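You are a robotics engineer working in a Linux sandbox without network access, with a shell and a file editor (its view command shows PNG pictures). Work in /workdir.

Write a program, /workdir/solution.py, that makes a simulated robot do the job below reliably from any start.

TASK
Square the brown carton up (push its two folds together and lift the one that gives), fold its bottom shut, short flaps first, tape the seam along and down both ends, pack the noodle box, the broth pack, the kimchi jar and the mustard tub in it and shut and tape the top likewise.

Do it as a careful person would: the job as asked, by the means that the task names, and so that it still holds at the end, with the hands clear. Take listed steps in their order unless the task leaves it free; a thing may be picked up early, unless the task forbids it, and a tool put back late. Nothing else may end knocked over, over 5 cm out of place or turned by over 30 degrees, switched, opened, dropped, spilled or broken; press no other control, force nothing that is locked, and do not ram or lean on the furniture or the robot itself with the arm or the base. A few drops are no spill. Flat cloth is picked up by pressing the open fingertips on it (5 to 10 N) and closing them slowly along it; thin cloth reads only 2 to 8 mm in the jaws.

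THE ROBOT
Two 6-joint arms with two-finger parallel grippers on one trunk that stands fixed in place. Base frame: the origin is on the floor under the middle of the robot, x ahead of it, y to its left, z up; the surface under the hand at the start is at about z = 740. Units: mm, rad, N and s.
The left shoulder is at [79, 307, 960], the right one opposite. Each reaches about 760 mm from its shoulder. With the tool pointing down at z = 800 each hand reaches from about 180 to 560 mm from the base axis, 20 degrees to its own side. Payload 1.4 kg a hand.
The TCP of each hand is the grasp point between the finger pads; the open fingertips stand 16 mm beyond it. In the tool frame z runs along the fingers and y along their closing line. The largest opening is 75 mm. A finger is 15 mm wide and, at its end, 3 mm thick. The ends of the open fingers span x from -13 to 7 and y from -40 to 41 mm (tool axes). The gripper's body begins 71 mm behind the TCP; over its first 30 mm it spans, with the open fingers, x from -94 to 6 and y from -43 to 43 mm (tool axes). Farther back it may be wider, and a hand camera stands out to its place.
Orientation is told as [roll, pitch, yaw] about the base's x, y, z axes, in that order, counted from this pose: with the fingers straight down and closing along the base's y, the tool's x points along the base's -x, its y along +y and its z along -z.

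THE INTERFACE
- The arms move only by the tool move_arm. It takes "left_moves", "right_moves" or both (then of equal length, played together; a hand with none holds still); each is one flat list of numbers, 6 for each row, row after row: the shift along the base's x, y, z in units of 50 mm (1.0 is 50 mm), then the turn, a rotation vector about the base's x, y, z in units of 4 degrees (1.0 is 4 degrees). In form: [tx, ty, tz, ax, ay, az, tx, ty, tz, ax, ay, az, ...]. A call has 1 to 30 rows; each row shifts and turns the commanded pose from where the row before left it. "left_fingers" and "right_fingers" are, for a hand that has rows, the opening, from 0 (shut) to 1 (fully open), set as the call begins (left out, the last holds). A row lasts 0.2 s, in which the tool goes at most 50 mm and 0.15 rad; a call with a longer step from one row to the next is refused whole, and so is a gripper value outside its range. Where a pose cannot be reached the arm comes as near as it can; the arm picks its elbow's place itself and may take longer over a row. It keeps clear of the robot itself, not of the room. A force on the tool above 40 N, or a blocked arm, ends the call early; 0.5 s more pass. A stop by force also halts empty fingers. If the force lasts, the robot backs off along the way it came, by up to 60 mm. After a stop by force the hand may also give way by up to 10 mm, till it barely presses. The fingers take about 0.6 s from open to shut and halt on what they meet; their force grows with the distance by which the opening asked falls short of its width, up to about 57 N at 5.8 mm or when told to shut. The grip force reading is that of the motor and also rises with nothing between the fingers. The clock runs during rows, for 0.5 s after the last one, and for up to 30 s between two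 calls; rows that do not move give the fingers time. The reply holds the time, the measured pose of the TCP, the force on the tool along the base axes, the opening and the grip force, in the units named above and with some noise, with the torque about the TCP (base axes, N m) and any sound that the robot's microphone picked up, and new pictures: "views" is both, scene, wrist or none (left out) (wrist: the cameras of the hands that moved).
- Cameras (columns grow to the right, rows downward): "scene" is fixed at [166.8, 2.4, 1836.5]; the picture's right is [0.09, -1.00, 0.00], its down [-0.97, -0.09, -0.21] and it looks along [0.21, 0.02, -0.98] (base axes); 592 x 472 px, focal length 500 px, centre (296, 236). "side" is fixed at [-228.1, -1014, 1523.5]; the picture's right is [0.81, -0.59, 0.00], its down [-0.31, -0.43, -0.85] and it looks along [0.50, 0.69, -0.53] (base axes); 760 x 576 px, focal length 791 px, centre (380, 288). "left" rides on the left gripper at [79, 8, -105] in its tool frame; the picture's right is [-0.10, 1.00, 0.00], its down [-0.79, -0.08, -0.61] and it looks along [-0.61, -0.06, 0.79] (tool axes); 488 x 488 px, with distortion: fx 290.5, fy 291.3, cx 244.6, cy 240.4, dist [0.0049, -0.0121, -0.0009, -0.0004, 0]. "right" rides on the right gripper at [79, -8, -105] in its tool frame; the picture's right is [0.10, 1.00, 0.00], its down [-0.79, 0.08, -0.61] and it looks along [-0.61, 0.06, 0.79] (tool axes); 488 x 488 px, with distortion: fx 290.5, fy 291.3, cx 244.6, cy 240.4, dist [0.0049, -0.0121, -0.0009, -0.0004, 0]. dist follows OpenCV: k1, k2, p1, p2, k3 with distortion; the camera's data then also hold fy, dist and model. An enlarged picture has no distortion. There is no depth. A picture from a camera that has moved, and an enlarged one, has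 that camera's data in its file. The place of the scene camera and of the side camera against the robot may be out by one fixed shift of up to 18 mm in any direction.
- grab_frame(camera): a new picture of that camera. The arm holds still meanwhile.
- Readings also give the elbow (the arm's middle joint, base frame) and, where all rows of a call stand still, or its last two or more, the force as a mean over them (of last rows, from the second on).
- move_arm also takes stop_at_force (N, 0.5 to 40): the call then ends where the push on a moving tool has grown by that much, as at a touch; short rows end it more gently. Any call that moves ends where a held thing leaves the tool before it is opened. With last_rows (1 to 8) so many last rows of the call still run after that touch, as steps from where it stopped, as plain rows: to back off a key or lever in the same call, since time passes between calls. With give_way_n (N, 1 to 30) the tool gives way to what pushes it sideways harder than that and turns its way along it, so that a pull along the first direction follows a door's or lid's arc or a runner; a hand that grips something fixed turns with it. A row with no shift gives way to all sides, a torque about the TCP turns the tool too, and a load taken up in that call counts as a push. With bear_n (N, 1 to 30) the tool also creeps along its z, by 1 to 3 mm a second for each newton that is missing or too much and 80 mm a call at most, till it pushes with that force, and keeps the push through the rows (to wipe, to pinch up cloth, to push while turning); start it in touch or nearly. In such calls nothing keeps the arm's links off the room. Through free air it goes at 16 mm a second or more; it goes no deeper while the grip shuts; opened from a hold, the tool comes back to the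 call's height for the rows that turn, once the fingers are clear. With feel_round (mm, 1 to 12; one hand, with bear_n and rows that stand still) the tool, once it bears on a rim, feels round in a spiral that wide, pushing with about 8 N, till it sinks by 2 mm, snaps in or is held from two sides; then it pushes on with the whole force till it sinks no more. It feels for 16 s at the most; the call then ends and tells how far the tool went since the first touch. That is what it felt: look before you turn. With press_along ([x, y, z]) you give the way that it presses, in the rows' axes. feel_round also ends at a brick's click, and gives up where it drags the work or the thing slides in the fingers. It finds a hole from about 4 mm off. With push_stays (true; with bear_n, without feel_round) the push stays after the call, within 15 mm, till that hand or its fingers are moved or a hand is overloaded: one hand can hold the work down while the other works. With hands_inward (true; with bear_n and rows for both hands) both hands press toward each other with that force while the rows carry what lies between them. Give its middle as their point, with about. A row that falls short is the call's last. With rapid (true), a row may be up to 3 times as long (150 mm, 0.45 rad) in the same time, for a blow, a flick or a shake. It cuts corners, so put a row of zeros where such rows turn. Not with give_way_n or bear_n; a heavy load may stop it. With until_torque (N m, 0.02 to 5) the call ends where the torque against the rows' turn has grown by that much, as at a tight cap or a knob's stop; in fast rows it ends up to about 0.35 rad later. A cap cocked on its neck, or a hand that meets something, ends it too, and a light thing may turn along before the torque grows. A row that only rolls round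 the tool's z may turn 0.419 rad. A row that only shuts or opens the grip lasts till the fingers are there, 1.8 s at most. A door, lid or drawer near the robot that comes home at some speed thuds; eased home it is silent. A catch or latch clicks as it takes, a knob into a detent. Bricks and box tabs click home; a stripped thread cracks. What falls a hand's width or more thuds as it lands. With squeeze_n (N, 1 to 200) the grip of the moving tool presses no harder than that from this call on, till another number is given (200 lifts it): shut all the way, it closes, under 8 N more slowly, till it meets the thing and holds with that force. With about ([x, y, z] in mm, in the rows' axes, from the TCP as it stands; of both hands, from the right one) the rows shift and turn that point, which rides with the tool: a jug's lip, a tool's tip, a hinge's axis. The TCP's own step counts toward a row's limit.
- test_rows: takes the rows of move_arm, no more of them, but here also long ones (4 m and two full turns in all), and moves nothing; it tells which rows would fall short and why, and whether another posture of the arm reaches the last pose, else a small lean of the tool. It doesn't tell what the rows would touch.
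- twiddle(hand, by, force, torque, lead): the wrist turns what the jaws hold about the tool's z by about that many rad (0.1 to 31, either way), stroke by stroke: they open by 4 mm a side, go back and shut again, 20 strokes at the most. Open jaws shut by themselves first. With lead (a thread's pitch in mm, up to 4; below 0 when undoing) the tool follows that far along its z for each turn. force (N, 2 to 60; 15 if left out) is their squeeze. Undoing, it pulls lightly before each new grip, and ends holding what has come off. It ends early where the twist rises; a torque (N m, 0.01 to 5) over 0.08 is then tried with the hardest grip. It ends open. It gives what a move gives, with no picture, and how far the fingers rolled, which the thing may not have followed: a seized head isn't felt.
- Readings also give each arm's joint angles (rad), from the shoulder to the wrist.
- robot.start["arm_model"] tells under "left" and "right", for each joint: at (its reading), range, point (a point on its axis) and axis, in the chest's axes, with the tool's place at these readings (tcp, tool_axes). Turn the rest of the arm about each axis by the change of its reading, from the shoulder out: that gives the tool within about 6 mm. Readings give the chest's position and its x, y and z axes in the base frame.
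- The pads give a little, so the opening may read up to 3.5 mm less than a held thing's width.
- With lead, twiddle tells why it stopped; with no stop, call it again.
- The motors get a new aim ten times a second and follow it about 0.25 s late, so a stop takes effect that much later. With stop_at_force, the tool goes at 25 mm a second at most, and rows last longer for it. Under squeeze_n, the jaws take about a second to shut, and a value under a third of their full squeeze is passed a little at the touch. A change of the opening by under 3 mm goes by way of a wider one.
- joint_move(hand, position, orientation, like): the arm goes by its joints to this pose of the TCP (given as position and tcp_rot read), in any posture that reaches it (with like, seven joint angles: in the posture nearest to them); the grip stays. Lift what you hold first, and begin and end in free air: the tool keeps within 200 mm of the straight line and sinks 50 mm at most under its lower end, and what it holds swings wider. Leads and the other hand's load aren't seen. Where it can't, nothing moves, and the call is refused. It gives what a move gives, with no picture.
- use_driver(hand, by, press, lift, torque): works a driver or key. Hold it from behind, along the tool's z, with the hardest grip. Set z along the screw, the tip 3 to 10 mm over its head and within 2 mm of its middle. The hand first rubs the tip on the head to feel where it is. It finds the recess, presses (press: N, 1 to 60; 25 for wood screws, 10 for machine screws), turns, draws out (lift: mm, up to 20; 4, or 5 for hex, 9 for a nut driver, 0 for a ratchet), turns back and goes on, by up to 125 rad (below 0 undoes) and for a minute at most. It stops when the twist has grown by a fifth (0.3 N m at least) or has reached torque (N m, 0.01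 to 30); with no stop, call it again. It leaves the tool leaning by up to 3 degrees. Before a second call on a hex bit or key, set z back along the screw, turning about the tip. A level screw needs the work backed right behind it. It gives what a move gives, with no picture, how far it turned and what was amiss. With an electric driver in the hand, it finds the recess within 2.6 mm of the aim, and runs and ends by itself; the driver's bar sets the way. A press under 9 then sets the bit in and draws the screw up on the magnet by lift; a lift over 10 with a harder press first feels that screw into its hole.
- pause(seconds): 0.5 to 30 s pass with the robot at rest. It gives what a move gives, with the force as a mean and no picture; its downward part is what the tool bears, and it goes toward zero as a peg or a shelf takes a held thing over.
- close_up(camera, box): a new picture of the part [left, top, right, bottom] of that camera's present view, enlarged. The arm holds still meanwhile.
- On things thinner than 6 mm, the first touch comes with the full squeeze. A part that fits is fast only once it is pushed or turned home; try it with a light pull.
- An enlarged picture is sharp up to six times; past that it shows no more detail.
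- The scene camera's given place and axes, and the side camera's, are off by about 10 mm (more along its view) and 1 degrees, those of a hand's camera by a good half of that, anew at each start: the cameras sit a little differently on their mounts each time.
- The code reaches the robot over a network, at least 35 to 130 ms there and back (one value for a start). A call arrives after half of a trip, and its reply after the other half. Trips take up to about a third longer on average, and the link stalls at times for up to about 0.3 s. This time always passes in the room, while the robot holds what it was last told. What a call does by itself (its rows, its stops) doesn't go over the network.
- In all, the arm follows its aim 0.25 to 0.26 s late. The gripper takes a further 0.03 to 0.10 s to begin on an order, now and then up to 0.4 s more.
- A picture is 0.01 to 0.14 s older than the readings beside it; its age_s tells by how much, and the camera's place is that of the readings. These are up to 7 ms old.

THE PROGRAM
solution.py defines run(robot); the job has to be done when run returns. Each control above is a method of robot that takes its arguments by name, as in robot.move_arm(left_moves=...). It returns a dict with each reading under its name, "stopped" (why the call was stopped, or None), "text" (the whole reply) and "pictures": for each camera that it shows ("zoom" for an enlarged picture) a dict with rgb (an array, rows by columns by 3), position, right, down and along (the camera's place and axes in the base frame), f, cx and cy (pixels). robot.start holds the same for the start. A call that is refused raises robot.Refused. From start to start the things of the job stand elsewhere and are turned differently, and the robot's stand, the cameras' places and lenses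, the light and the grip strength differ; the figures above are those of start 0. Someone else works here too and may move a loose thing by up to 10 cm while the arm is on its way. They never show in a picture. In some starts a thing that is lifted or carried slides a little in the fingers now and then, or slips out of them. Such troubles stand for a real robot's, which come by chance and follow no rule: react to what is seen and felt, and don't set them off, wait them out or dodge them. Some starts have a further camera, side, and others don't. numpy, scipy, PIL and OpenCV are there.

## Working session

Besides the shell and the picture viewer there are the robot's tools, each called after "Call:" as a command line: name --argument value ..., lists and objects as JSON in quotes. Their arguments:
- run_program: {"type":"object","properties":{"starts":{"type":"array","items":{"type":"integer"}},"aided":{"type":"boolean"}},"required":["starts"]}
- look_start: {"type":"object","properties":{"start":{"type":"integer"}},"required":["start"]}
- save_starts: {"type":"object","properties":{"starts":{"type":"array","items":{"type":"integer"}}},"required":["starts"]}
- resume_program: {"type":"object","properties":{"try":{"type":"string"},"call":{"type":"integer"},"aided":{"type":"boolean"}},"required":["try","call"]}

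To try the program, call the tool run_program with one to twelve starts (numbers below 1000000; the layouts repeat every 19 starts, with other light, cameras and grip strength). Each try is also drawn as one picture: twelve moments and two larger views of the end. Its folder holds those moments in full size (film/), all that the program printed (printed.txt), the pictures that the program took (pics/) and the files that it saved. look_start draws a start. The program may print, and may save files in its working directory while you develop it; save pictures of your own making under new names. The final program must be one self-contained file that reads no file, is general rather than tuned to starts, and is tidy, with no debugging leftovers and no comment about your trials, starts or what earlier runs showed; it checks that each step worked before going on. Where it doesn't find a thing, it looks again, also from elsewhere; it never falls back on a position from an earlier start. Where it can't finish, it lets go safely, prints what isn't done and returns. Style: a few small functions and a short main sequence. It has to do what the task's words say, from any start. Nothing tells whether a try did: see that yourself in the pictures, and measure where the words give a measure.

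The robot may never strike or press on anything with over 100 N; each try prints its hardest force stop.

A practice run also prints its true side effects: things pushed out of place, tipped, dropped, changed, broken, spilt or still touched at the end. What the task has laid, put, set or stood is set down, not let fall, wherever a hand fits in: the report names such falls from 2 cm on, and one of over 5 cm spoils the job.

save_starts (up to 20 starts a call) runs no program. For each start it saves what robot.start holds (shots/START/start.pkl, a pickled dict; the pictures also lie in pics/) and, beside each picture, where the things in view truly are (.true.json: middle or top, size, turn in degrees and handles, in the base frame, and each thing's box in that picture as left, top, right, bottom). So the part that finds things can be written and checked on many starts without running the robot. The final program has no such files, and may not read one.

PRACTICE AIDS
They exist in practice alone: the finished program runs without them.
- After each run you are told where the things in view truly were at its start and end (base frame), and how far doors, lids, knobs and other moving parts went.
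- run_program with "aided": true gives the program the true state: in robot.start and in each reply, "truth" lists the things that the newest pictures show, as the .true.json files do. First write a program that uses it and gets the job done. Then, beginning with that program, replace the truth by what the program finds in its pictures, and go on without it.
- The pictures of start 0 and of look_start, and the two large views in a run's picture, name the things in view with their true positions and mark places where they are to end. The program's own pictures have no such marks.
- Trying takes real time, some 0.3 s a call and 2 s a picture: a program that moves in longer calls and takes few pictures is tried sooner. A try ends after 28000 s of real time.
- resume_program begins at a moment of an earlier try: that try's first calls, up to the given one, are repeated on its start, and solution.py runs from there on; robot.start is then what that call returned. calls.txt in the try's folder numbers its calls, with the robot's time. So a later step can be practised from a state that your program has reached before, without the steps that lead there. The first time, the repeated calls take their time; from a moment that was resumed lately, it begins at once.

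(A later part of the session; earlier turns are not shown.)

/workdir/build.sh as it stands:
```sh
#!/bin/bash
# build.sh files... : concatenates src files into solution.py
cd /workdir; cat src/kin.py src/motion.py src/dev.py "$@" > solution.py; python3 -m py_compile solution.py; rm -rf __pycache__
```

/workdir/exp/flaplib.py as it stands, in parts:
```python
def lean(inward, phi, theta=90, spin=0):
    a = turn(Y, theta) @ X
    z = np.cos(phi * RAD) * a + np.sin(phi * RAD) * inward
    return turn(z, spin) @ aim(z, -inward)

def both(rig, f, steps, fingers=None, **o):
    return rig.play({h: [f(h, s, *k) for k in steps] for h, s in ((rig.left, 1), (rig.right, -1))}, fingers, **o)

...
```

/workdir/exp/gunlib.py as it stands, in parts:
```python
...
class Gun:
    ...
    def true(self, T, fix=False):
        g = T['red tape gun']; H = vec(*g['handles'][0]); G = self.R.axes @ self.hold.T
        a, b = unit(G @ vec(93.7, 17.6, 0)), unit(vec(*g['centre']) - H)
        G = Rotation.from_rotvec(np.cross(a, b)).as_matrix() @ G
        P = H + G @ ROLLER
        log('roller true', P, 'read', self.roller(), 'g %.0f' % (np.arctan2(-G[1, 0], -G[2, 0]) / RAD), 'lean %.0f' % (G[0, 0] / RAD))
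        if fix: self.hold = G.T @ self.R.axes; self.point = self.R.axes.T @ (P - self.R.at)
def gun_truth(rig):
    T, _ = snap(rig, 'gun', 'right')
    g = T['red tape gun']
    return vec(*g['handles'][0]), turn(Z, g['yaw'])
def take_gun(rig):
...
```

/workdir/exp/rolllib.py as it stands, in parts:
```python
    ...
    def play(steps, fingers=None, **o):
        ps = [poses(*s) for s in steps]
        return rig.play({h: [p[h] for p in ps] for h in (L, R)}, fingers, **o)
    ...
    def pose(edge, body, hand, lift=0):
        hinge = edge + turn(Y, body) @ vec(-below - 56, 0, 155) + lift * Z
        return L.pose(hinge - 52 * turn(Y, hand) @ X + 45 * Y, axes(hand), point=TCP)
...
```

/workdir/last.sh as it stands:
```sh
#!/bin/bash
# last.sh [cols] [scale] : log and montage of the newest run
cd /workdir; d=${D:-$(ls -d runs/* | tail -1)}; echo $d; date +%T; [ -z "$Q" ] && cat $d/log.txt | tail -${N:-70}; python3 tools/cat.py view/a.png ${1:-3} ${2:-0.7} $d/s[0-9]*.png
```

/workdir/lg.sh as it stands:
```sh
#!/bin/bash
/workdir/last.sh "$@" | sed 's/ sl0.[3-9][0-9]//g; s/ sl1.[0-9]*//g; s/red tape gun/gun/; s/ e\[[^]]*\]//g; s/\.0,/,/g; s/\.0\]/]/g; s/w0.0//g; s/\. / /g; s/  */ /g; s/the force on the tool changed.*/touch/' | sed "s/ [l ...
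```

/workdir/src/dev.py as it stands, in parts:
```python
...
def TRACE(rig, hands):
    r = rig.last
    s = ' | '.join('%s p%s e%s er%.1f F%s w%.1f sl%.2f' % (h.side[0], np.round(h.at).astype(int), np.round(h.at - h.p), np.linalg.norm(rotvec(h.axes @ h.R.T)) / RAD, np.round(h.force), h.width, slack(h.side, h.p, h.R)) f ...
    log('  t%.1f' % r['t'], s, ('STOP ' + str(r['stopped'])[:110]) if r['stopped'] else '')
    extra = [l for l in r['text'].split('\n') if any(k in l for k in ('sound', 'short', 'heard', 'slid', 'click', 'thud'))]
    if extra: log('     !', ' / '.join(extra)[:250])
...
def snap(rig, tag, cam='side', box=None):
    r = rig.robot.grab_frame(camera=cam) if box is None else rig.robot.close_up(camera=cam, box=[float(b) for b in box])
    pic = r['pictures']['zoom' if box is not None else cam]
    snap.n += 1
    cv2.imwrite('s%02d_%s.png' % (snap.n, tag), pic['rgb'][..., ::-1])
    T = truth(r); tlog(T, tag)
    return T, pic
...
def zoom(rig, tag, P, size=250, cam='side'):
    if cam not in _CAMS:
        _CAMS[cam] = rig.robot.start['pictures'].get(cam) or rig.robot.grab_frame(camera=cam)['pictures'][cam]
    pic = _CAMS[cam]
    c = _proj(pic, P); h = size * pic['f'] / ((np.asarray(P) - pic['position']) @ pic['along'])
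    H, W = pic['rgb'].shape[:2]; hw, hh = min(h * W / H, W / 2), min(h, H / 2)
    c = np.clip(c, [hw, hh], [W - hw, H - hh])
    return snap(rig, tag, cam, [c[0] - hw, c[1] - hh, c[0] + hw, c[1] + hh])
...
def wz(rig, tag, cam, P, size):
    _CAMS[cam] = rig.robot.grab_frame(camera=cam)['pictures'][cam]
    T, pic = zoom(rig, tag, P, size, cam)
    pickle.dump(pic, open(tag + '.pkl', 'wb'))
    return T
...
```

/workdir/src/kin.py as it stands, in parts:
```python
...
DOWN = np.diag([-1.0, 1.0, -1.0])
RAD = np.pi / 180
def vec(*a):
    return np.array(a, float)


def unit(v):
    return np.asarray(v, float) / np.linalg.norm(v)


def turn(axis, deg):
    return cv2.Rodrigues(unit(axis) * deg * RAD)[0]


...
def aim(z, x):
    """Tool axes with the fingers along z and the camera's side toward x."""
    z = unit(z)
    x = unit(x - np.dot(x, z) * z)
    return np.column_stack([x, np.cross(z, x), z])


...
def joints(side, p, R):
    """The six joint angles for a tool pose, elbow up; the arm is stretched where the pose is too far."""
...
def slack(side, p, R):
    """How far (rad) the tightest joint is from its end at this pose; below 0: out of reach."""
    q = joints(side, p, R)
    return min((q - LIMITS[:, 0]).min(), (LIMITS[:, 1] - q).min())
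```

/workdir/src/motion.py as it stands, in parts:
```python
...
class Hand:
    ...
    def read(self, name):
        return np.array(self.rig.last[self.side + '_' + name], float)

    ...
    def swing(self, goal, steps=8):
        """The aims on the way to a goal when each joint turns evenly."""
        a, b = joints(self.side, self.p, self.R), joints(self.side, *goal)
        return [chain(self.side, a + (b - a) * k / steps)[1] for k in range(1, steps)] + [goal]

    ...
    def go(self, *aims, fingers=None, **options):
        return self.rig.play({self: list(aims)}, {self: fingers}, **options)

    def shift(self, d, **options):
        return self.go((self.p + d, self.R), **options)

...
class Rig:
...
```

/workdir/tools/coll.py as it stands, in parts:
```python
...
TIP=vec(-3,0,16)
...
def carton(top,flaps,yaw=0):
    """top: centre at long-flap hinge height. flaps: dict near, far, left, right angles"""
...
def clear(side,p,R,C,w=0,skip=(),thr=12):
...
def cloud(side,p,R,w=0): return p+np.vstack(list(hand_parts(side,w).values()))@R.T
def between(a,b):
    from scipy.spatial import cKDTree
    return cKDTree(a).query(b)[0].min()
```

View /workdir/view/a.png

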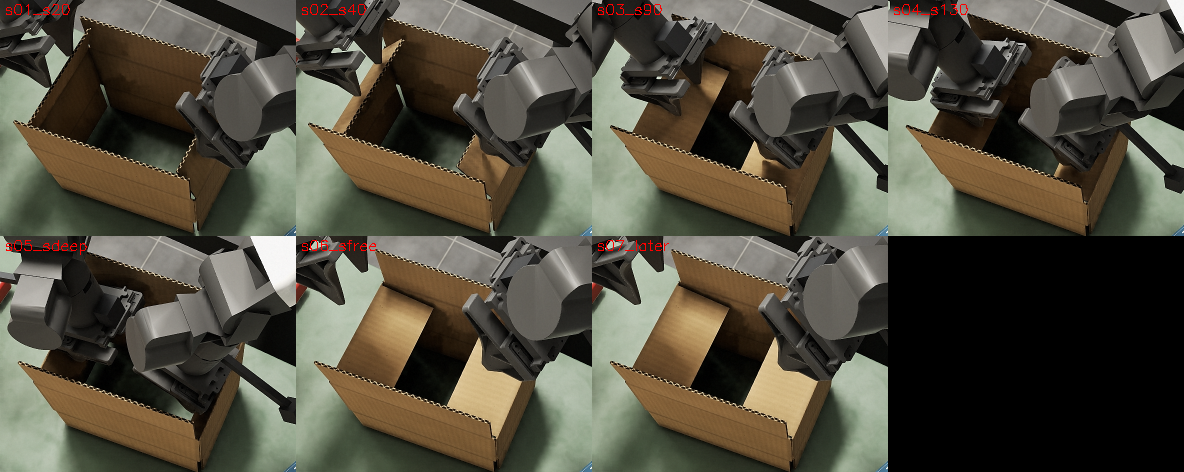

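```bash
cd /workdir
tail -3 runs/040_start6/calls.txt; cat tools/tapekin.py | head -60; cat > /tmp/t.py <<'E'
import sys; sys.path.insert(0,'/workdir/tools')
from coll import *
top=vec(405,-96,927)
def tilt(a,b):  # fingers lean a deg toward +x, b toward +y
    return unit((np.tan(a*RAD),np.tan(b*RAD),-1))
for name,RR,RL in (('A',aim(tilt(35,10),-X),aim(tilt(0,-50),Y)),('B',aim(tilt(25,25),-X),aim(tilt(-10,-50),Y)),('C',aim(tilt(40,35),-X),aim(tilt(-15,-55),Y))):
    print(name)
    for deg,r in ((-20,100),(-20,60),(0,58),(30,58),(60,56),(90,52)):
        cl=[];o=[]
        C=carton(top,dict(near=max(0,deg),far=max(0,deg),left=90,right=90))
        for side,s,R,w in (('left',1,RL,0),('right',-1,RR,60)):
            P = top + vec(s * (75 - r * np.sin(deg * RAD)),0, r * np.cos(deg * RAD))+ 9 * vec(s * np.cos(deg * RAD),0, np.sin(deg * RAD))
            p=P-R@TIP
            cl.append(cloud(side,p,R,w)); o.append('%s sl%.2f %s'%(side[0],slack(side,p,R),clear(side,p,R,C,w,thr=8)))
        print('  ',deg,o,'%.0f'%between(*cl), np.round(joints('right',p,R),2), 'minx %.0f'%cl[1][:,0].min())
E
python3 /tmp/t.py
```

```text
59 85.1 s close_up
60 105.7 s pause
61 105.8 s close_up
exec(open('src/kin.py').read())
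def gunpose(roller, t, g):
    u = -Z*np.cos(g*RAD) - t*np.sin(g*RAD); v = Z*np.sin(g*RAD) - t*np.cos(g*RAD)
    G = np.column_stack([u, v, np.cross(u, v)])
    return roller - G@vec(234,-35,0), G
def tool(H, G, u0, beta, rev):
    z = vec(np.sin(beta*RAD), 0, -np.cos(beta*RAD))
    return H + G@vec(u0,0,0), G@aim(z, X if rev else -X)
def worst(S, top, al, beta, rev):
    t = turn(Z, al)@X; s = 9
    for a, d, g in ((-126,-50,10),(-126,12,10),(0,12,20),(126,12,55),(126,-50,55),(126,-50,25)):
        H, G = gunpose(vec(S[0],S[1],top+d)+a*t, t, g)
        s = min(s, slack('right', *tool(H, G, 55 if rev else 25, beta, rev)))
    return s
for rev in (0,1):
  for top in (859, 934):
    print('rev', rev, 'top', top)
    for S in ((310,-250),(310,-100),(400,-250),(400,-100),(500,-250),(500,-100)):
        out=[]
        for beta in (-30, 0, 25, 45, 60):
            sc=[(worst(S,top,al,beta,rev),al) for al in range(0,360,10)]
            ok=[a for s,a in sc if s>0.08]
            out.append('b%d:%s'%(beta, ('%d..%d(%.2f@%d)'%(ok[0],ok[-1],*max(sc))) if ok else '-'))
        print(S, '  '.join(out))
A
   -20 ['l sl-0.21 []', 'r sl0.59 []'] 155 [ 0.83 -0.28  1.7   1.18  0.33  0.8 ] minx 117
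   -20 ['l sl-0.21 []', 'r sl0.76 []'] 128 [ 0.79 -0.26  1.83  1.01  0.31  0.76] minx 131
   0 ["l sl0.08 ['finger/far -2']", "r sl0.77 ['finger/near -0']"] 88 [ 0.74 -0.2   1.78  1.    0.28  0.71] minx 151
   30 ["l sl0.48 ['finger/far 0']", "r sl0.82 ['finger/near 1']"] 28 [ 0.67 -0.12  1.72  0.96  0.24  0.65] minx 181
   60 ["l sl0.74 ['finger/far -1']", "r sl0.91 ['finger/near 0']"] 2 [ 0.62 -0.05  1.73  0.86  0.21  0.61] minx 204
   90 ["l sl0.88 ['finger/far -1']", "r sl1.02 ['finger/near -2', 'finger/right 3']"] 2 [ 0.6  -0.    1.8   0.75  0.21  0.59] minx 212
B
   -20 ['l sl-0.21 []', 'r sl0.64 []'] 152 [ 0.58 -0.3   1.73  1.14 -0.11  0.7 ] minx 135
   -20 ['l sl-0.21 []', "r sl0.80 ['finger/near 6']"] 125 [ 0.55 -0.26  1.86  0.98 -0.13  0.67] minx 149
   0 ["l sl-0.21 ['finger/far -1']", "r sl0.79 ['finger/near -2']"] 86 [ 0.51 -0.2   1.79  0.99 -0.15  0.64] minx 169
   30 ["l sl-0.01 ['finger/far -0']", "r sl0.81 ['finger/near -2']"] 26 [ 0.46 -0.09  1.71  0.97 -0.18  0.6 ] minx 199
   60 ["l sl0.47 ['finger/far -1']", "r sl0.88 ['finger/near -2']"] 2 [ 0.42 -0.    1.7   0.89 -0.2   0.57] minx 222
   90 ["l sl0.65 ['finger/far -1']", "r sl0.99 ['finger/near -1', 'finger/right 2']"] 1 [ 0.41  0.04  1.76  0.79 -0.2   0.56] minx 230
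C
   -20 ['l sl-0.21 []', 'r sl0.80 []'] 188 [ 0.58 -0.54  2.02  0.84 -0.08  0.82] minx 117
   -20 ['l sl-0.21 []', 'r sl0.67 []'] 161 [ 0.55 -0.49  2.14  0.67 -0.11  0.79] minx 131
   0 ["l sl-0.21 ['finger/far -1']", "r sl0.73 ['finger/near -2']"] 123 [ 0.5  -0.42  2.08  0.66 -0.14  0.76] minx 151
   30 ["l sl0.11 ['finger/far -1']", "r sl0.79 ['finger/near -2']"] 66 [ 0.44 -0.3   2.02  0.61 -0.19  0.72] minx 181
   60 ["l sl0.52 ['finger/far -1']", "r sl0.79 ['finger/near -2']"] 31 [ 0.4  -0.2   2.02  0.51 -0.21  0.69] minx 204
   90 ["l sl0.68 ['finger/far -1']", "r sl0.74 ['finger/near -2', 'finger/right -2']"] 23 [ 0.39 -0.13  2.08  0.39 -0.22  0.68] minx 212
```

```bash
cd /workdir; cat > /tmp/t.py <<'E'
import sys; sys.path.insert(0,'/workdir/tools')
from coll import *
def tilt(a,b):  # fingers lean a deg toward +x, b toward +y
    return unit((np.tan(a*RAD),np.tan(b*RAD),-1))
for top in (vec(405,-96,927),vec(400,-160,927),vec(400,-96,855)):
 for name,RL,RR in (('A',aim(tilt(42,-25),-X),aim(tilt(-10,45),-Y)),('B',aim(tilt(50,-40),-X),aim(tilt(-15,50),-Y))):
    print(name,top)
    for deg,r in ((-20,100),(0,58),(45,56),(90,50)):
        cl=[];o=[]
        C=carton(top,dict(near=max(0,deg),far=max(0,deg),left=90,right=90))
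        for side,s,R,w in (('left',-1,RL,60),('right',1,RR,0)):
            P = top + vec(s * (75 - r * np.sin(deg * RAD)),0, r * np.cos(deg * RAD))+ 9 * vec(s * np.cos(deg * RAD),0, np.sin(deg * RAD))
            p=P-R@TIP
            cl.append(cloud(side,p,R,w)); o.append('%s sl%.2f %s'%(side[0],slack(side,p,R),clear(side,p,R,C,w,thr=8)))
        print('  ',deg,o,'%.0f'%between(*cl), 'minx %.0f'%cl[0][:,0].min())
E
python3 /tmp/t.py
```

```text
A [405. -96. 927.]
   -20 ['l sl0.85 []', 'r sl-0.30 []'] 183 minx 112
   0 ["l sl0.98 ['finger/near 0']", "r sl-0.14 ['finger/far -0']"] 117 minx 146
   45 ["l sl1.06 ['finger/near -2']", "r sl0.18 ['finger/far -1']"] 33 minx 188
   90 ["l sl1.09 ['finger/near -1', 'finger/left 1']", "r sl0.38 ['finger/far -0']"] 3 minx 205
B [405. -96. 927.]
   -20 ['l sl0.85 []', 'r sl-0.35 []'] 204 minx 109
   0 ["l sl0.91 ['finger/near 2']", "r sl-0.31 ['finger/far -0']"] 139 minx 143
   45 ["l sl0.97 ['finger/near -2']", "r sl0.09 ['finger/far -1']"] 59 minx 185
   90 ["l sl1.00 ['finger/near_wall 7', 'finger/near -2', 'finger/left -1']", "r sl0.30 ['finger/far -1']"] 34 minx 202
A [ 400. -160.  927.]
   -20 ['l sl0.75 []', 'r sl-0.43 []'] 183 minx 107
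   0 ["l sl0.90 ['finger/near 0']", "r sl-0.22 ['finger/far -0']"] 117 minx 141
   45 ["l sl0.91 ['finger/near -2']", "r sl0.04 ['finger/far -1']"] 33 minx 183
   90 ["l sl0.99 ['finger/near -1', 'finger/left 1']", "r sl0.23 ['finger/far -0']"] 3 minx 200
B [ 400. -160.  927.]
   -20 ['l sl0.79 []', 'r sl-0.50 []'] 204 minx 104
   0 ["l sl0.85 ['finger/near 2']", "r sl-0.47 ['finger/far -0']"] 139 minx 138
   45 ["l sl0.91 ['finger/near -2']", "r sl-0.07 ['finger/far -1']"] 59 minx 180
   90 ["l sl0.93 ['finger/near_wall 7', 'finger/near -2', 'finger/left -1']", "r sl0.13 ['finger/far -1']"] 34 minx 197
A [400. -96. 855.]
   -20 ['l sl0.90 []', 'r sl-0.21 []'] 183 minx 107
   0 ["l sl0.97 ['finger/near 0']", "r sl0.27 ['finger/far -0']"] 117 minx 141
   45 ["l sl1.05 ['finger/near -2']", "r sl0.47 ['finger/far -1']"] 33 minx 183
   90 ["l sl1.08 ['finger/near -1', 'finger/left 1']", "r sl0.65 ['finger/far -0']"] 3 minx 200
B [400. -96. 855.]
   -20 ['l sl0.84 []', 'r sl-0.24 []'] 204 minx 104
   0 ["l sl0.83 ['finger/near 2']", "r sl0.17 ['finger/far -0']"] 139 minx 138
   45 ["l sl0.90 ['finger/near -2']", "r sl0.39 ['finger/far -1']"] 59 minx 180
   90 ["l sl0.89 ['finger/near_wall 7', 'finger/near -2', 'finger/left -1']", "r sl0.57 ['finger/far -1']"] 34 minx 197
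```

```bash
cd /workdir; cat >> exp/flaplib.py <<'E'

def tilt(a, b):
    return unit((np.tan(a * RAD), np.tan(b * RAD), -1))

def long_flaps(rig, top, look=None):
    def at(h, s, deg, r=56):
        P = top + vec(-s * (75 - r * np.sin(deg * RAD)), 0, r * np.cos(deg * RAD))
        n = vec(-s * np.cos(deg * RAD), 0, np.sin(deg * RAD))
        R = aim(tilt(np.interp(deg, (0, 90), (36, 48)), -32), -X) if s > 0 else aim(tilt(np.interp(deg, (0, 90), (14, -8)), 50), -Y)
        return h.pose(P + np.interp(deg, (0, 30), (12, 8)) * n, R, -np.interp(deg, (-5, 15), (0, 4)) * n)
    rig.play({h: h.swing(at(h, s, -18, 105)) for h, s in ((rig.left, 1), (rig.right, -1))}, {rig.left: 0.8, rig.right: 0})
    both(rig, at, [(-22, 62)], speed=80)
    if look: look('l-22')
    both(rig, at, [(0,), (20,)], speed=80)
    if look: look('l20')
    both(rig, at, [(45,)], speed=80)
    if look: look('l45')
    both(rig, at, [(70, 52), (90, 48)], speed=80)
    if look: look('l90')
    both(rig, at, [(102, 48)], speed=80)
    if look: look('ldeep')
    rig.robot.pause(seconds=3)
    both(rig, at, [(70,), (40,), (15, 100)], speed=120)
    if look: look('lfree')
E
cat > exp/f1.py <<'E'
def run(robot):
    rig = Rig(robot); L, R = rig.left, rig.right
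    def look(tag):
        T, _ = zoom(rig, tag, (405, -96, 930), 150, 'scene')
    long_flaps(rig, vec(407, -93, 927), look)
E
./build.sh exp/flaplib.py exp/f1.py
```

```text
(no output)
```

Call:
resume_program --try "040_start6" --call 59 --aided true

```text
start 6: the program ran to its end; ended at 101 s after 15 calls; force stops 0; side effects: none; picture: runs/041_start6/film.png
truly, at the start (base frame, mm): brown carton middle [396.0, -35.0, 742.0], turned -90.0 degrees; noodle box middle [411.0, 259.0, 757.0], turned -8.0 degrees; brown carton inside top [346.0, -35.0, 818.0], turned -90.0 degrees; broth pack middle [429.0, 158.0, 772.0], turned -113.0 degrees; kimchi jar middle [604.0, 205.0, 770.0], turned -64.0 degrees; mustard tub middle [568.0, 332.0, 760.0], turned -113.0 degrees; brown carton front bottom flap middle [302.0, -35.0, 742.0], turned to 0.0 degrees (shut 90.0, open 0.0); brown carton left bottom flap middle [306.0, 0.0, 748.0], turned to 0.0 degrees (shut 90.0, open 0.0); brown carton back bottom flap middle [301.0, -185.0, 751.0], turned to 0.0 degrees (shut 90.0, open 0.0); brown carton left wall middle [396.0, 0.0, 748.0], turned to 2.0 degrees (shut 90.0, open 0.0); brown carton right bottom flap middle [305.0, -220.0, 744.0], turned to -0.0 degrees (shut 90.0, open 0.0); brown carton back wall middle [395.0, -185.0, 751.0], turned to 178.0 degrees (shut 90.0, open 0.0); splash pan middle [375.0, 410.0, 749.0], turned -78.0 degrees; brown carton right wall middle [395.0, -221.0, 744.0], turned to 2.0 degrees (shut 90.0, open 0.0); brown carton left top flap middle [486.0, -1.0, 748.0], turned to 0.0 degrees (shut 90.0, open 0.0); brown carton front top flap middle [490.0, -36.0, 742.0], turned to 0.0 degrees (shut 90.0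, open 0.0)
truly, at the end (base frame, mm): brown carton middle [295.0, -60.0, 871.0], turned -105.0 degrees; noodle box middle [411.0, 259.0, 757.0], turned -8.0 degrees; brown carton inside top [369.0, -80.0, 921.0], turned -105.0 degrees; broth pack middle [432.0, 161.0, 772.0], turned -112.0 degrees; kimchi jar middle [604.0, 205.0, 770.0], turned -64.0 degrees; mustard tub middle [568.0, 332.0, 760.0], turned -113.0 degrees; brown carton back bottom flap middle [441.0, -97.0, 965.0], turned to 4.0 degrees (shut 90.0, open 0.0); brown carton front bottom flap middle [323.0, -68.0, 951.0], turned to 51.6 degrees (shut 90.0, open 0.0); brown carton right bottom flap middle [349.0, -150.0, 920.0], turned to 94.4 degrees (shut 90.0, open 0.0); brown carton left bottom flap middle [389.0, -8.0, 922.0], turned to 91.8 degrees (shut 90.0, open 0.0); brown carton back wall middle [443.0, -98.0, 871.0], turned to 89.2 degrees (shut 90.0, open 0.0); brown carton right wall middle [340.0, -187.0, 871.0], turned to 90.8 degrees (shut 90.0, open 0.0); brown carton left wall middle [399.0, 29.0, 871.0], turned to 90.8 degrees (shut 90.0, open 0.0); brown carton back top flap middle [444.0, -98.0, 778.0], turned to -1.2 degrees (shut 90.0, open 0.0); brown carton front top flap middle [295.0, -60.0, 778.0], turned to 1.3 degrees (shut 90.0, open 0.0); brown carton right top flap middle [339.0, -187.0, 782.0], turned to -0.0 degrees (shut 90.0, open 0.0)
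truly, parts that move: brown carton front bottom flap turns from 90 (shut) to 0 (open) degrees: 0 at the start, -1.9 to 90.4 on the way, 51.6 at the end; brown carton left bottom flap turns from 90 (shut) to 0 (open) degrees: 0 at the start, 0 to 157.9 on the way, 91.8 at the end; brown carton back bottom flap turns from 90 (shut) to 0 (open) degrees: 0 at the start, -2.3 to 24 on the way, 4 at the end; brown carton left wall turns from 90 (shut) to 0 (open) degrees: 2 at the start, 2 to 92.4 on the way, 90.8 at the end; brown carton right bottom flap turns from 90 (shut) to 0 (open) degrees: -0 at the start, -0 to 162.4 on the way, 94.4 at the end; brown carton back wall turns from 90 (shut) to 0 (open) degrees: 178 at the start, 87.6 to 178 on the way, 89.2 at the end; brown carton right wall turns from 90 (shut) to 0 (open) degrees: 2 at the start, 2 to 92.4 on the way, 90.8 at the end; brown carton left top flap turns from 90 (shut) to 0 (open) degrees: 0 at the start, 0 to 0 on the way, 0 at the end
```

```bash
cd /workdir; W=250 ./lg.sh 4 0.5
```

```text
runs/041_start6
21:51:59
 t89.0 l p[ 277 -85 1034] er0.6 F[-0 -1 0.] w59.6 | r p[ 522 -109 1033] er0.2 F[-2 -0 0.] 
 t90.1 l p[287 -85 993] er0.3 F[-0 -1 1.] w59.6 | r p[ 515 -107 989] er0.6 F[ 1 -0 1.] 
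TRUTH l-22 rW=87 lW=87 bW=93 lB=98 rB=98 fB=-1 bB=-2 fT=1 bT=1 brown carton [331, -100, 871] yaw-83.0 tilt90
 t92.0 l p[332 -81 992] er2.5 F[-4 0 2.] w59.6 | r p[ 466 -109 989] er3.9 F[ 1 -1 -1.] 
TRUTH l20 rW=92 lW=92 bW=88 lB=92 rB=95 fB=9 bB=18 fT=1 bT=1 brown carton [331, -74, 871] yaw-101.0 tilt90
 t93.3 l p[352 -84 984] er2.8 F[-6 0 6.] w59.2 | r p[ 460 -109 985] er8.8 F[4 1 3.] 
TRUTH l45 rW=92 lW=92 bW=88 lB=92 rB=95 fB=33 bB=24 fT=-1 bT=2 brown carton [333, -75, 871] yaw-101.0 tilt90
 t94.8 l p[368 -90 951] er5.3 F[-1 0 7.] w59.2 | r p[ 460 -108 958] er8.6 F[ 2 -5 25.] 
TRUTH l90 rW=92 lW=92 bW=88 lB=92 rB=95 fB=90 bB=19 fT=8 bT=-7 brown carton [321, -72, 871] yaw-101.0 tilt90
 t95.7 l p[373 -92 949] er7.7 F[-3 3 14.] w59.2 | r p[ 463 -109 955] er8.0 F[ 3 -6 35.] 
TRUTH ldeep rW=92 lW=92 bW=88 lB=92 rB=95 fB=90 bB=20 fT=5 bT=-4 brown carton [325, -73, 871] yaw-101.0 tilt90
 t101.4 l p[ 350 -80 1039] er0.5 F[-1 0 -0.] w59.6 | r p[ 448 -107 1029] er0.4 F[ 1 0 -0.] 
TRUTH lfree rW=91 lW=91 bW=89 lB=92 rB=94 fB=52 bB=4 fT=1 bT=-1 brown carton [295, -60, 871] yaw-105.0 tilt90
(472, 1184, 3)
```

View /workdir/view/a.png

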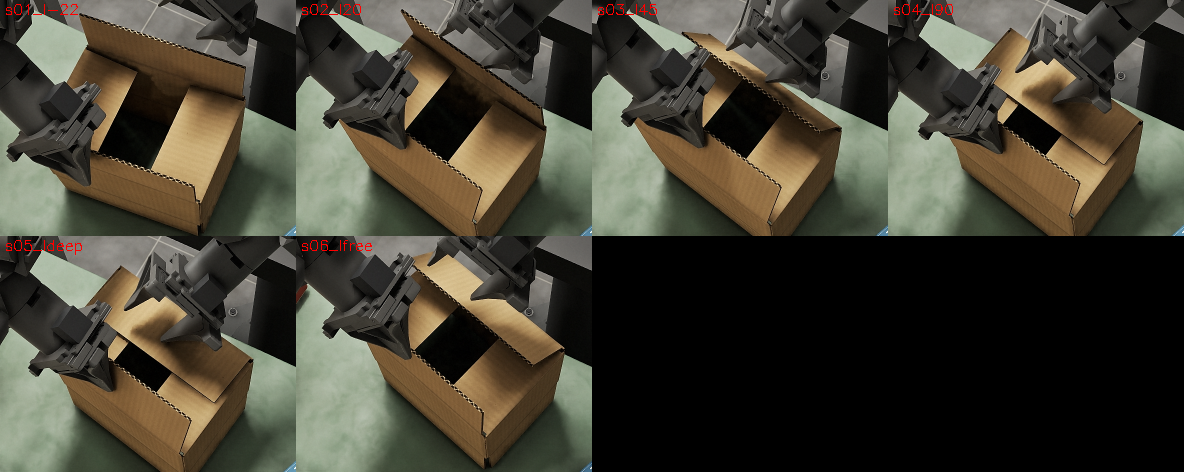

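```bash
cd /workdir
cat > /tmp/t.py <<'E'
import sys; sys.path.insert(0,'/workdir/tools')
from coll import *
def tilt(a,b):  # fingers lean a deg toward +x, b toward +y
    return unit((np.tan(a*RAD),np.tan(b*RAD),-1))
def reach(side,p,R):
    q=joints(side,p,R); return 'sl%.2f j3=%.2f'%(slack(side,p,R),q[2])
for top in (vec(405,-96,927),vec(380,-96,927),vec(380,-140,927)):
  print(top)
  for a in (-15,-5,5):
    for b in (-50,-60,-70):
        o=[]
        for xh in (Y,-X,X):
            R=aim(tilt(a,b),xh)
            o.append(reach('left',top+vec(75+32,0,58)-R@TIP,R))
        print('  ',a,b,o)
E
python3 /tmp/t.py
```

```text
[405. -96. 927.]
   -15 -50 ['sl-0.21 j3=0.00', 'sl-0.21 j3=0.00', 'sl-0.49 j3=0.26']
   -15 -60 ['sl-0.21 j3=0.00', 'sl-0.21 j3=0.00', 'sl-0.38 j3=0.82']
   -15 -70 ['sl0.35 j3=0.56', 'sl0.11 j3=0.32', 'sl-0.18 j3=1.16']
   -5 -50 ['sl-0.21 j3=0.00', 'sl-0.21 j3=0.00', 'sl-0.36 j3=0.71']
   -5 -60 ['sl0.08 j3=0.29', 'sl-0.21 j3=0.00', 'sl-0.27 j3=1.01']
   -5 -70 ['sl0.52 j3=0.80', 'sl0.39 j3=0.60', 'sl-0.10 j3=1.26']
   5 -50 ['sl-0.07 j3=0.14', 'sl-0.21 j3=0.00', 'sl-0.26 j3=0.94']
   5 -60 ['sl0.48 j3=0.69', 'sl0.24 j3=0.45', 'sl-0.18 j3=1.16']
   5 -70 ['sl0.59 j3=0.98', 'sl0.54 j3=0.77', 'sl-0.04 j3=1.34']
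[380. -96. 927.]
   -15 -50 ['sl-0.21 j3=0.00', 'sl-0.21 j3=0.00', 'sl-0.45 j3=0.63']
   -15 -60 ['sl-0.12 j3=0.09', 'sl-0.21 j3=0.00', 'sl-0.35 j3=1.01']
   -15 -70 ['sl0.48 j3=0.82', 'sl0.45 j3=0.69', 'sl-0.15 j3=1.31']
   -5 -50 ['sl-0.21 j3=0.00', 'sl-0.21 j3=0.00', 'sl-0.33 j3=0.91']
   -5 -60 ['sl0.44 j3=0.65', 'sl0.26 j3=0.47', 'sl-0.24 j3=1.17']
   -5 -70 ['sl0.54 j3=1.00', 'sl0.50 j3=0.85', 'sl-0.07 j3=1.40']
   5 -50 ['sl0.36 j3=0.57', 'sl0.17 j3=0.38', 'sl-0.23 j3=1.10']
   5 -60 ['sl0.69 j3=0.90', 'sl0.53 j3=0.74', 'sl-0.15 j3=1.30']
   5 -70 ['sl0.61 j3=1.14', 'sl0.55 j3=0.98', 'sl-0.01 j3=1.47']
[ 380. -140.  927.]
   -15 -50 ['sl-0.21 j3=0.00', 'sl-0.21 j3=0.00', 'sl-0.36 j3=0.37']
   -15 -60 ['sl-0.21 j3=0.00', 'sl-0.21 j3=0.00', 'sl-0.24 j3=0.88']
   -15 -70 ['sl0.45 j3=0.66', 'sl0.30 j3=0.51', 'sl-0.05 j3=1.20']
   -5 -50 ['sl-0.21 j3=0.00', 'sl-0.21 j3=0.00', 'sl-0.25 j3=0.73']
   -5 -60 ['sl0.18 j3=0.39', 'sl-0.21 j3=0.00', 'sl-0.15 j3=1.05']
   -5 -70 ['sl0.60 j3=0.85', 'sl0.49 j3=0.70', 'sl0.01 j3=1.28']
   5 -50 ['sl-0.12 j3=0.09', 'sl-0.21 j3=0.00', 'sl-0.16 j3=0.94']
   5 -60 ['sl0.50 j3=0.71', 'sl0.34 j3=0.55', 'sl-0.08 j3=1.17']
   5 -70 ['sl0.67 j3=1.00', 'sl0.61 j3=0.84', 'sl0.05 j3=1.35']
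```

```bash
cd /workdir; python3 - <<'E'
s=open('exp/flaplib.py').read()
s=s[:s.index('def long_flaps')]
s+='''def long_flaps(rig, top, look=None):
    def at(h, s, d, z, force=0, y=0):
        deg = np.degrees(np.arctan2(max(d + 7, 0), z))
        n = vec(s * np.cos(deg * RAD), 0, np.sin(deg * RAD))
        P = top + vec(s * (75 - d), y * (s > 0), z + (y / 3) * (s < 0))
        R = aim(tilt(np.interp(deg, (0, 60), (3, -10)), np.interp(deg, (0, 90), (-64, -50))), -X) if s > 0 else turn(Y, -np.interp(deg, (0, 60), (38, 52))) @ DOWN
        return h.pose(P, R, -force * n)
    rig.play({h: h.swing(at(h, s, -35, 60, 0, 150)) for h, s in ((rig.left, 1), (rig.right, -1))}, {rig.left: 0, rig.right: 1})
    both(rig, at, [(-28, 56)], speed=150)
    if look: look('l-22')
    both(rig, at, [(-7, 56), (0, 56, 3), (15, 55, 6)], speed=60)
    if look: look('l20')
    both(rig, at, [(42, 50, 6)], speed=60)
    if look: look('l45')
    both(rig, at, [(48, 30, 6), (46, 8, 7)], speed=60)
    if look: look('l90')
    rig.robot.pause(seconds=2)
    both(rig, at, [(40, 30, 2), (25, 55), (5, 100)], speed=100)
    if look: look('lfree')
'''
open('exp/flaplib.py','w').write(s)
E
./build.sh exp/flaplib.py exp/f1.py
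```

```text
(no output)
```

Call:
resume_program --try "040_start6" --call 59 --aided true

```text
start 6: the program ran to its end; ended at 101 s after 13 calls; force stops 0; side effects: none; picture: runs/042_start6/film.png
truly, at the start (base frame, mm): brown carton middle [396.0, -35.0, 742.0], turned -90.0 degrees; noodle box middle [411.0, 259.0, 757.0], turned -8.0 degrees; brown carton inside top [346.0, -35.0, 818.0], turned -90.0 degrees; broth pack middle [429.0, 158.0, 772.0], turned -113.0 degrees; kimchi jar middle [604.0, 205.0, 770.0], turned -64.0 degrees; mustard tub middle [568.0, 332.0, 760.0], turned -113.0 degrees; brown carton front bottom flap middle [302.0, -35.0, 742.0], turned to 0.0 degrees (shut 90.0, open 0.0); brown carton left bottom flap middle [306.0, 0.0, 748.0], turned to 0.0 degrees (shut 90.0, open 0.0); brown carton back bottom flap middle [301.0, -185.0, 751.0], turned to 0.0 degrees (shut 90.0, open 0.0); brown carton left wall middle [396.0, 0.0, 748.0], turned to 2.0 degrees (shut 90.0, open 0.0); brown carton right bottom flap middle [305.0, -220.0, 744.0], turned to -0.0 degrees (shut 90.0, open 0.0); brown carton back wall middle [395.0, -185.0, 751.0], turned to 178.0 degrees (shut 90.0, open 0.0); splash pan middle [375.0, 410.0, 749.0], turned -78.0 degrees; brown carton right wall middle [395.0, -221.0, 744.0], turned to 2.0 degrees (shut 90.0, open 0.0); brown carton left top flap middle [486.0, -1.0, 748.0], turned to 0.0 degrees (shut 90.0, open 0.0); brown carton front top flap middle [490.0, -36.0, 742.0], turned to 0.0 degrees (shut 90.0, open 0.0)
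truly, at the end (base frame, mm): brown carton middle [324.0, -86.0, 871.0], turned -89.0 degrees; noodle box middle [411.0, 259.0, 757.0], turned -8.0 degrees; brown carton inside top [401.0, -85.0, 921.0], turned -89.0 degrees; broth pack middle [432.0, 161.0, 772.0], turned -112.0 degrees; kimchi jar middle [604.0, 205.0, 770.0], turned -64.0 degrees; mustard tub middle [568.0, 332.0, 760.0], turned -113.0 degrees; brown carton back bottom flap middle [449.0, -87.0, 953.0], turned to 48.3 degrees (shut 90.0, open 0.0); brown carton front bottom flap middle [353.0, -85.0, 952.0], turned to 49.6 degrees (shut 90.0, open 0.0); brown carton left bottom flap middle [399.0, -12.0, 922.0], turned to 91.8 degrees (shut 90.0, open 0.0); brown carton right bottom flap middle [403.0, -160.0, 920.0], turned to 94.5 degrees (shut 90.0, open 0.0); brown carton back wall middle [478.0, -86.0, 871.0], turned to 91.2 degrees (shut 90.0, open 0.0); brown carton left wall middle [399.0, 26.0, 871.0], turned to 88.8 degrees (shut 90.0, open 0.0); brown carton right wall middle [403.0, -198.0, 871.0], turned to 88.8 degrees (shut 90.0, open 0.0); brown carton back top flap middle [477.0, -86.0, 778.0], turned to 1.7 degrees (shut 90.0, open 0.0); brown carton front top flap middle [324.0, -86.0, 778.0], turned to -0.3 degrees (shut 90.0, open 0.0); brown carton left top flap middle [399.0, 26.0, 782.0], turned to 0.0 degrees (shut 90.0, open 0.0)
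truly, parts that move: brown carton front bottom flap turns from 90 (shut) to 0 (open) degrees: 0 at the start, -1.3 to 90.4 on the way, 49.6 at the end; brown carton left bottom flap turns from 90 (shut) to 0 (open) degrees: 0 at the start, 0 to 97.6 on the way, 91.8 at the end; brown carton back bottom flap turns from 90 (shut) to 0 (open) degrees: 0 at the start, -2.3 to 88.1 on the way, 48.3 at the end; brown carton left wall turns from 90 (shut) to 0 (open) degrees: 2 at the start, 2 to 88.9 on the way, 88.8 at the end; brown carton right bottom flap turns from 90 (shut) to 0 (open) degrees: -0 at the start, -0 to 98.2 on the way, 94.5 at the end; brown carton back wall turns from 90 (shut) to 0 (open) degrees: 178 at the start, 91.1 to 178 on the way, 91.2 at the end; brown carton right wall turns from 90 (shut) to 0 (open) degrees: 2 at the start, 2 to 88.9 on the way, 88.8 at the end; brown carton left top flap turns from 90 (shut) to 0 (open) degrees: 0 at the start, 0 to 0 on the way, 0 at the end
```

```bash
cd /workdir; W=250 ./lg.sh 4 0.5
```

```text
runs/042_start6
21:54:48
 t89.2 l p[514 72 995] er0.5 F[-4 -1 -1.] | r p[ 283 -94 1048] er0.3 F[-1 1 1.] w74.7 
 t90.9 l p[505 -76 992] er0.6 F[-2 0 0.] | r p[291 -94 995] er0.5 F[0 0 1.] w74.7 
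TRUTH l-22 rW=87 lW=87 bW=93 lB=98 rB=98 fB=-1 bB=-2 fT=1 bT=1 brown carton [331, -100, 871] yaw-83.0 tilt90
 t92.9 l p[466 -76 988] er5.2 F[3 0 0.] | r p[330 -93 990] er4.3 F[-7 1 1.] w74.7 
TRUTH l20 rW=88 lW=88 bW=92 lB=92 rB=95 fB=21 bB=24 fT=1 bT=1 brown carton [324, -86, 871] yaw-88.0 tilt90
 t94.0 l p[446 -75 980] er5.6 F[3 1 4.] | r p[348 -93 979] er4.1 F[-5 1 3.] w74.4 
TRUTH l45 rW=89 lW=89 bW=91 lB=92 rB=95 fB=43 bB=44 fT=1 bT=1 brown carton [323, -86, 871] yaw-89.0 tilt90
 t96.0 l p[432 -75 942] er3.7 F[ 1 -1 5.] | r p[362 -90 943] er5.0 F[-1 -1 6.] w74.4 
TRUTH l90 rW=89 lW=89 bW=91 lB=92 rB=94 fB=90 bB=88 fT=-1 bT=3 brown carton [326, -86, 871] yaw-89.0 tilt90
 t100.6 l p[ 473 -76 1033] er0.2 F[-1 1 0.] | r p[ 323 -94 1038] er0.7 F[ 0 -1 -0.] w74.7 
TRUTH lfree rW=89 lW=89 bW=91 lB=92 rB=94 fB=50 bB=48 bT=2 brown carton [324, -86, 871] yaw-89.0 tilt90
(472, 1184, 3)
```

View /workdir/view/a.png

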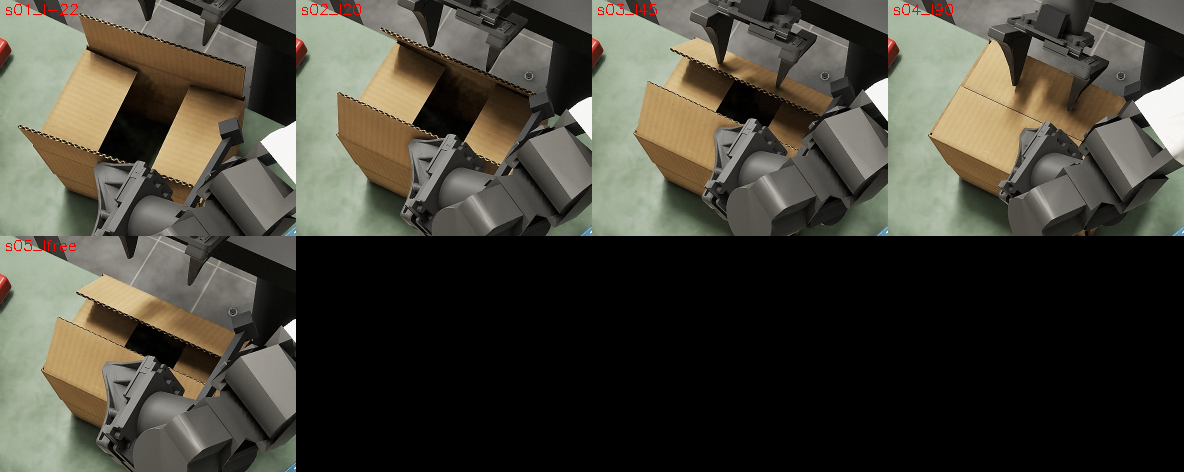

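```bash
cd /workdir
tail -2 runs/042_start6/calls.txt
cat > exp/t1.py <<'E'
def hold(rig, top, y=80, force=15):
    L = rig.left
    R = lean(-Y, 58, 90)
    P = top + vec(0, y, 0)
    L.go(*L.swing(L.pose(P + 110 * Z, R)), fingers=1)
    L.go(L.pose(P + 55 * Z, R), L.pose(P + 25 * Z, R, -5 * Z), L.pose(P + 5 * Z, R, -force * Z), speed=60)

def run(robot):
    rig = Rig(robot); L, R = rig.left, rig.right
    top = vec(401, -86, 927)
    quiet_ = TRACE
    L.shift(vec(-30, 120, 40))
    R.go(*R.swing((vec(380, -400, 1000), DOWN)))
    hold(rig, top)
    zoom(rig, 'hold', top, 150, 'scene')
    gun = take_gun(rig)
    zoom(rig, 'gun', top, 250, 'side')
    R.go(*R.swing(gun.pose(top + vec(0, -190, -50), 10), 12))
    T, _ = zoom(rig, 'near', top + vec(0, -150, 50), 200, 'side')
    gun.true(T)
E
./build.sh exp/flaplib.py exp/gunlib.py exp/t1.py
```

```text
71 100.6 s move_arm
72 100.7 s close_up
```

Call:
resume_program --try "042_start6" --call 72 --aided true

```text
start 6: the program crashed; ended at 114 s after 8 calls; force stops 0; side effects: carton back bottom is still touched; carton front bottom is still touched; picture: runs/043_start6/film.png
truly, at the start (base frame, mm): brown carton middle [396.0, -35.0, 742.0], turned -90.0 degrees; noodle box middle [411.0, 259.0, 757.0], turned -8.0 degrees; brown carton inside top [346.0, -35.0, 818.0], turned -90.0 degrees; broth pack middle [429.0, 158.0, 772.0], turned -113.0 degrees; kimchi jar middle [604.0, 205.0, 770.0], turned -64.0 degrees; mustard tub middle [568.0, 332.0, 760.0], turned -113.0 degrees; brown carton front bottom flap middle [302.0, -35.0, 742.0], turned to 0.0 degrees (shut 90.0, open 0.0); brown carton left bottom flap middle [306.0, 0.0, 748.0], turned to 0.0 degrees (shut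 90.0, open 0.0); brown carton back bottom flap middle [301.0, -185.0, 751.0], turned to 0.0 degrees (shut 90.0, open 0.0); brown carton left wall middle [396.0, 0.0, 748.0], turned to 2.0 degrees (shut 90.0, open 0.0); brown carton right bottom flap middle [305.0, -220.0, 744.0], turned to -0.0 degrees (shut 90.0, open 0.0); brown carton back wall middle [395.0, -185.0, 751.0], turned to 178.0 degrees (shut 90.0, open 0.0); splash pan middle [375.0, 410.0, 749.0], turned -78.0 degrees; brown carton right wall middle [395.0, -221.0, 744.0], turned to 2.0 degrees (shut 90.0, open 0.0); brown carton left top flap middle [486.0, -1.0, 748.0], turned to 0.0 degrees (shut 90.0, open 0.0); brown carton front top flap middle [490.0, -36.0, 742.0], turned to 0.0 degrees (shut 90.0, open 0.0)
truly, at the end (base frame, mm): brown carton middle [324.0, -86.0, 871.0], turned -89.0 degrees; noodle box middle [411.0, 259.0, 757.0], turned -8.0 degrees; brown carton inside top [401.0, -85.0, 921.0], turned -89.0 degrees; broth pack middle [432.0, 161.0, 772.0], turned -112.0 degrees; kimchi jar middle [604.0, 205.0, 770.0], turned -64.0 degrees; mustard tub middle [568.0, 332.0, 760.0], turned -113.0 degrees; brown carton left bottom flap middle [399.0, -12.0, 922.0], turned to 91.8 degrees (shut 90.0, open 0.0); brown carton left wall middle [399.0, 26.0, 871.0], turned to 88.8 degrees (shut 90.0, open 0.0); brown carton back bottom flap middle [440.0, -87.0, 934.0], turned to 79.7 degrees (shut 90.0, open 0.0); brown carton front bottom flap middle [362.0, -85.0, 927.0], turned to 90.4 degrees (shut 90.0, open 0.0); brown carton back wall middle [478.0, -86.0, 871.0], turned to 91.2 degrees (shut 90.0, open 0.0); brown carton left top flap middle [399.0, 26.0, 781.0], turned to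 0.0 degrees (shut 90.0, open 0.0); brown carton right bottom flap middle [403.0, -160.0, 920.0], turned to 94.5 degrees (shut 90.0, open 0.0); brown carton back top flap middle [477.0, -86.0, 778.0], turned to 1.7 degrees (shut 90.0, open 0.0); brown carton front top flap middle [324.0, -86.0, 778.0], turned to 0.0 degrees (shut 90.0, open 0.0); brown carton right wall middle [403.0, -198.0, 871.0], turned to 88.8 degrees (shut 90.0, open 0.0)
truly, parts that move: brown carton front bottom flap turns from 90 (shut) to 0 (open) degrees: 0 at the start, -1.3 to 90.4 on the way, 90.4 at the end; brown carton left bottom flap turns from 90 (shut) to 0 (open) degrees: 0 at the start, 0 to 97.6 on the way, 91.8 at the end; brown carton back bottom flap turns from 90 (shut) to 0 (open) degrees: 0 at the start, -2.3 to 88.1 on the way, 79.7 at the end; brown carton left wall turns from 90 (shut) to 0 (open) degrees: 2 at the start, 2 to 88.9 on the way, 88.8 at the end; brown carton right bottom flap turns from 90 (shut) to 0 (open) degrees: -0 at the start, -0 to 98.2 on the way, 94.5 at the end; brown carton back wall turns from 90 (shut) to 0 (open) degrees: 178 at the start, 91.1 to 178 on the way, 91.2 at the end; brown carton right wall turns from 90 (shut) to 0 (open) degrees: 2 at the start, 2 to 88.9 on the way, 88.8 at the end; brown carton left top flap turns from 90 (shut) to 0 (open) degrees: 0 at the start, 0 to 0 on the way, 0 at the end
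Traceback (most recent call last):
  File "solution.py", line 369, in run
    gun = take_gun(rig)
  File "solution.py", line 333, in take_gun
    H, G = gun_truth(rig)
           ~~~~~~~~~^^^^^
  File "solution.py", line 328, in gun_truth
    g = T['red tape gun']
        ~^^^^^^^^^^^^^^^^
KeyError: 'red tape gun'
```

```bash
cd /workdir; W=250 ./lg.sh 3 0.6
```

```text
runs/043_start6
21:56:50
 t102.2 l p[ 445 45 1073] er0.2 F[ 2 -1 0.] 
 t105.8 r p[ 382 -398 1000] er0.3 F[-2 -0 -1.] w74.7 sl0.05 
 t109.6 l p[ 402 10 1044] er0.2 F[-0 -1 1.] w74.7 
 t112.8 l p[406 13 936] er9.6 F[-0 0 16.] w74.7 
TRUTH hold rW=89 lW=89 bW=91 lB=92 rB=94 fB=90 bB=80 bT=2 brown carton [324, -86, 871] yaw-89.0 tilt90
 t113.9 r p[ 381 -399 931] er0.2 F[0 0 2.] w59.6 
TRUTH gun rW=89 lW=89 bW=91 lB=92 rB=94 fB=90 bB=80 bT=2 brown carton [324, -86, 871] yaw-89.0 tilt90
(293, 1065, 3)
```

View /workdir/view/a.png

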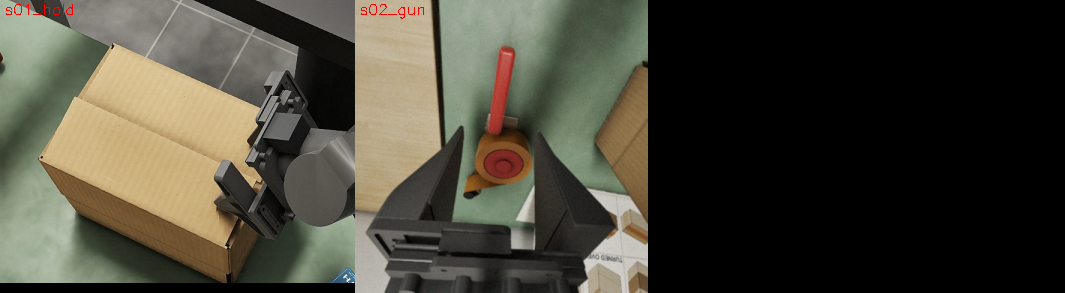

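```bash
cd /workdir; python3 - <<'E'
s=open('exp/gunlib.py').read()
s=s.replace("T, _ = snap(rig, 'gun', 'right')","T = wz(rig, 'gun', 'right', (480, -400, 770), 90)")
open('exp/gunlib.py','w').write(s)
s=open('exp/t1.py').read()
s=s.replace("L.pose(P + 5 * Z, R, -force * Z), speed=60)","L.pose(P + 12 * Z, R, -10 * Z), speed=60)\n    L.go(L.pose(P + 5 * Z, R, -force * Z), fingers=0.55, speed=20)").replace('force=15','force=18')
open('exp/t1.py','w').write(s)
E
./build.sh exp/flaplib.py exp/gunlib.py exp/t1.py
```

```text
(no output)
```

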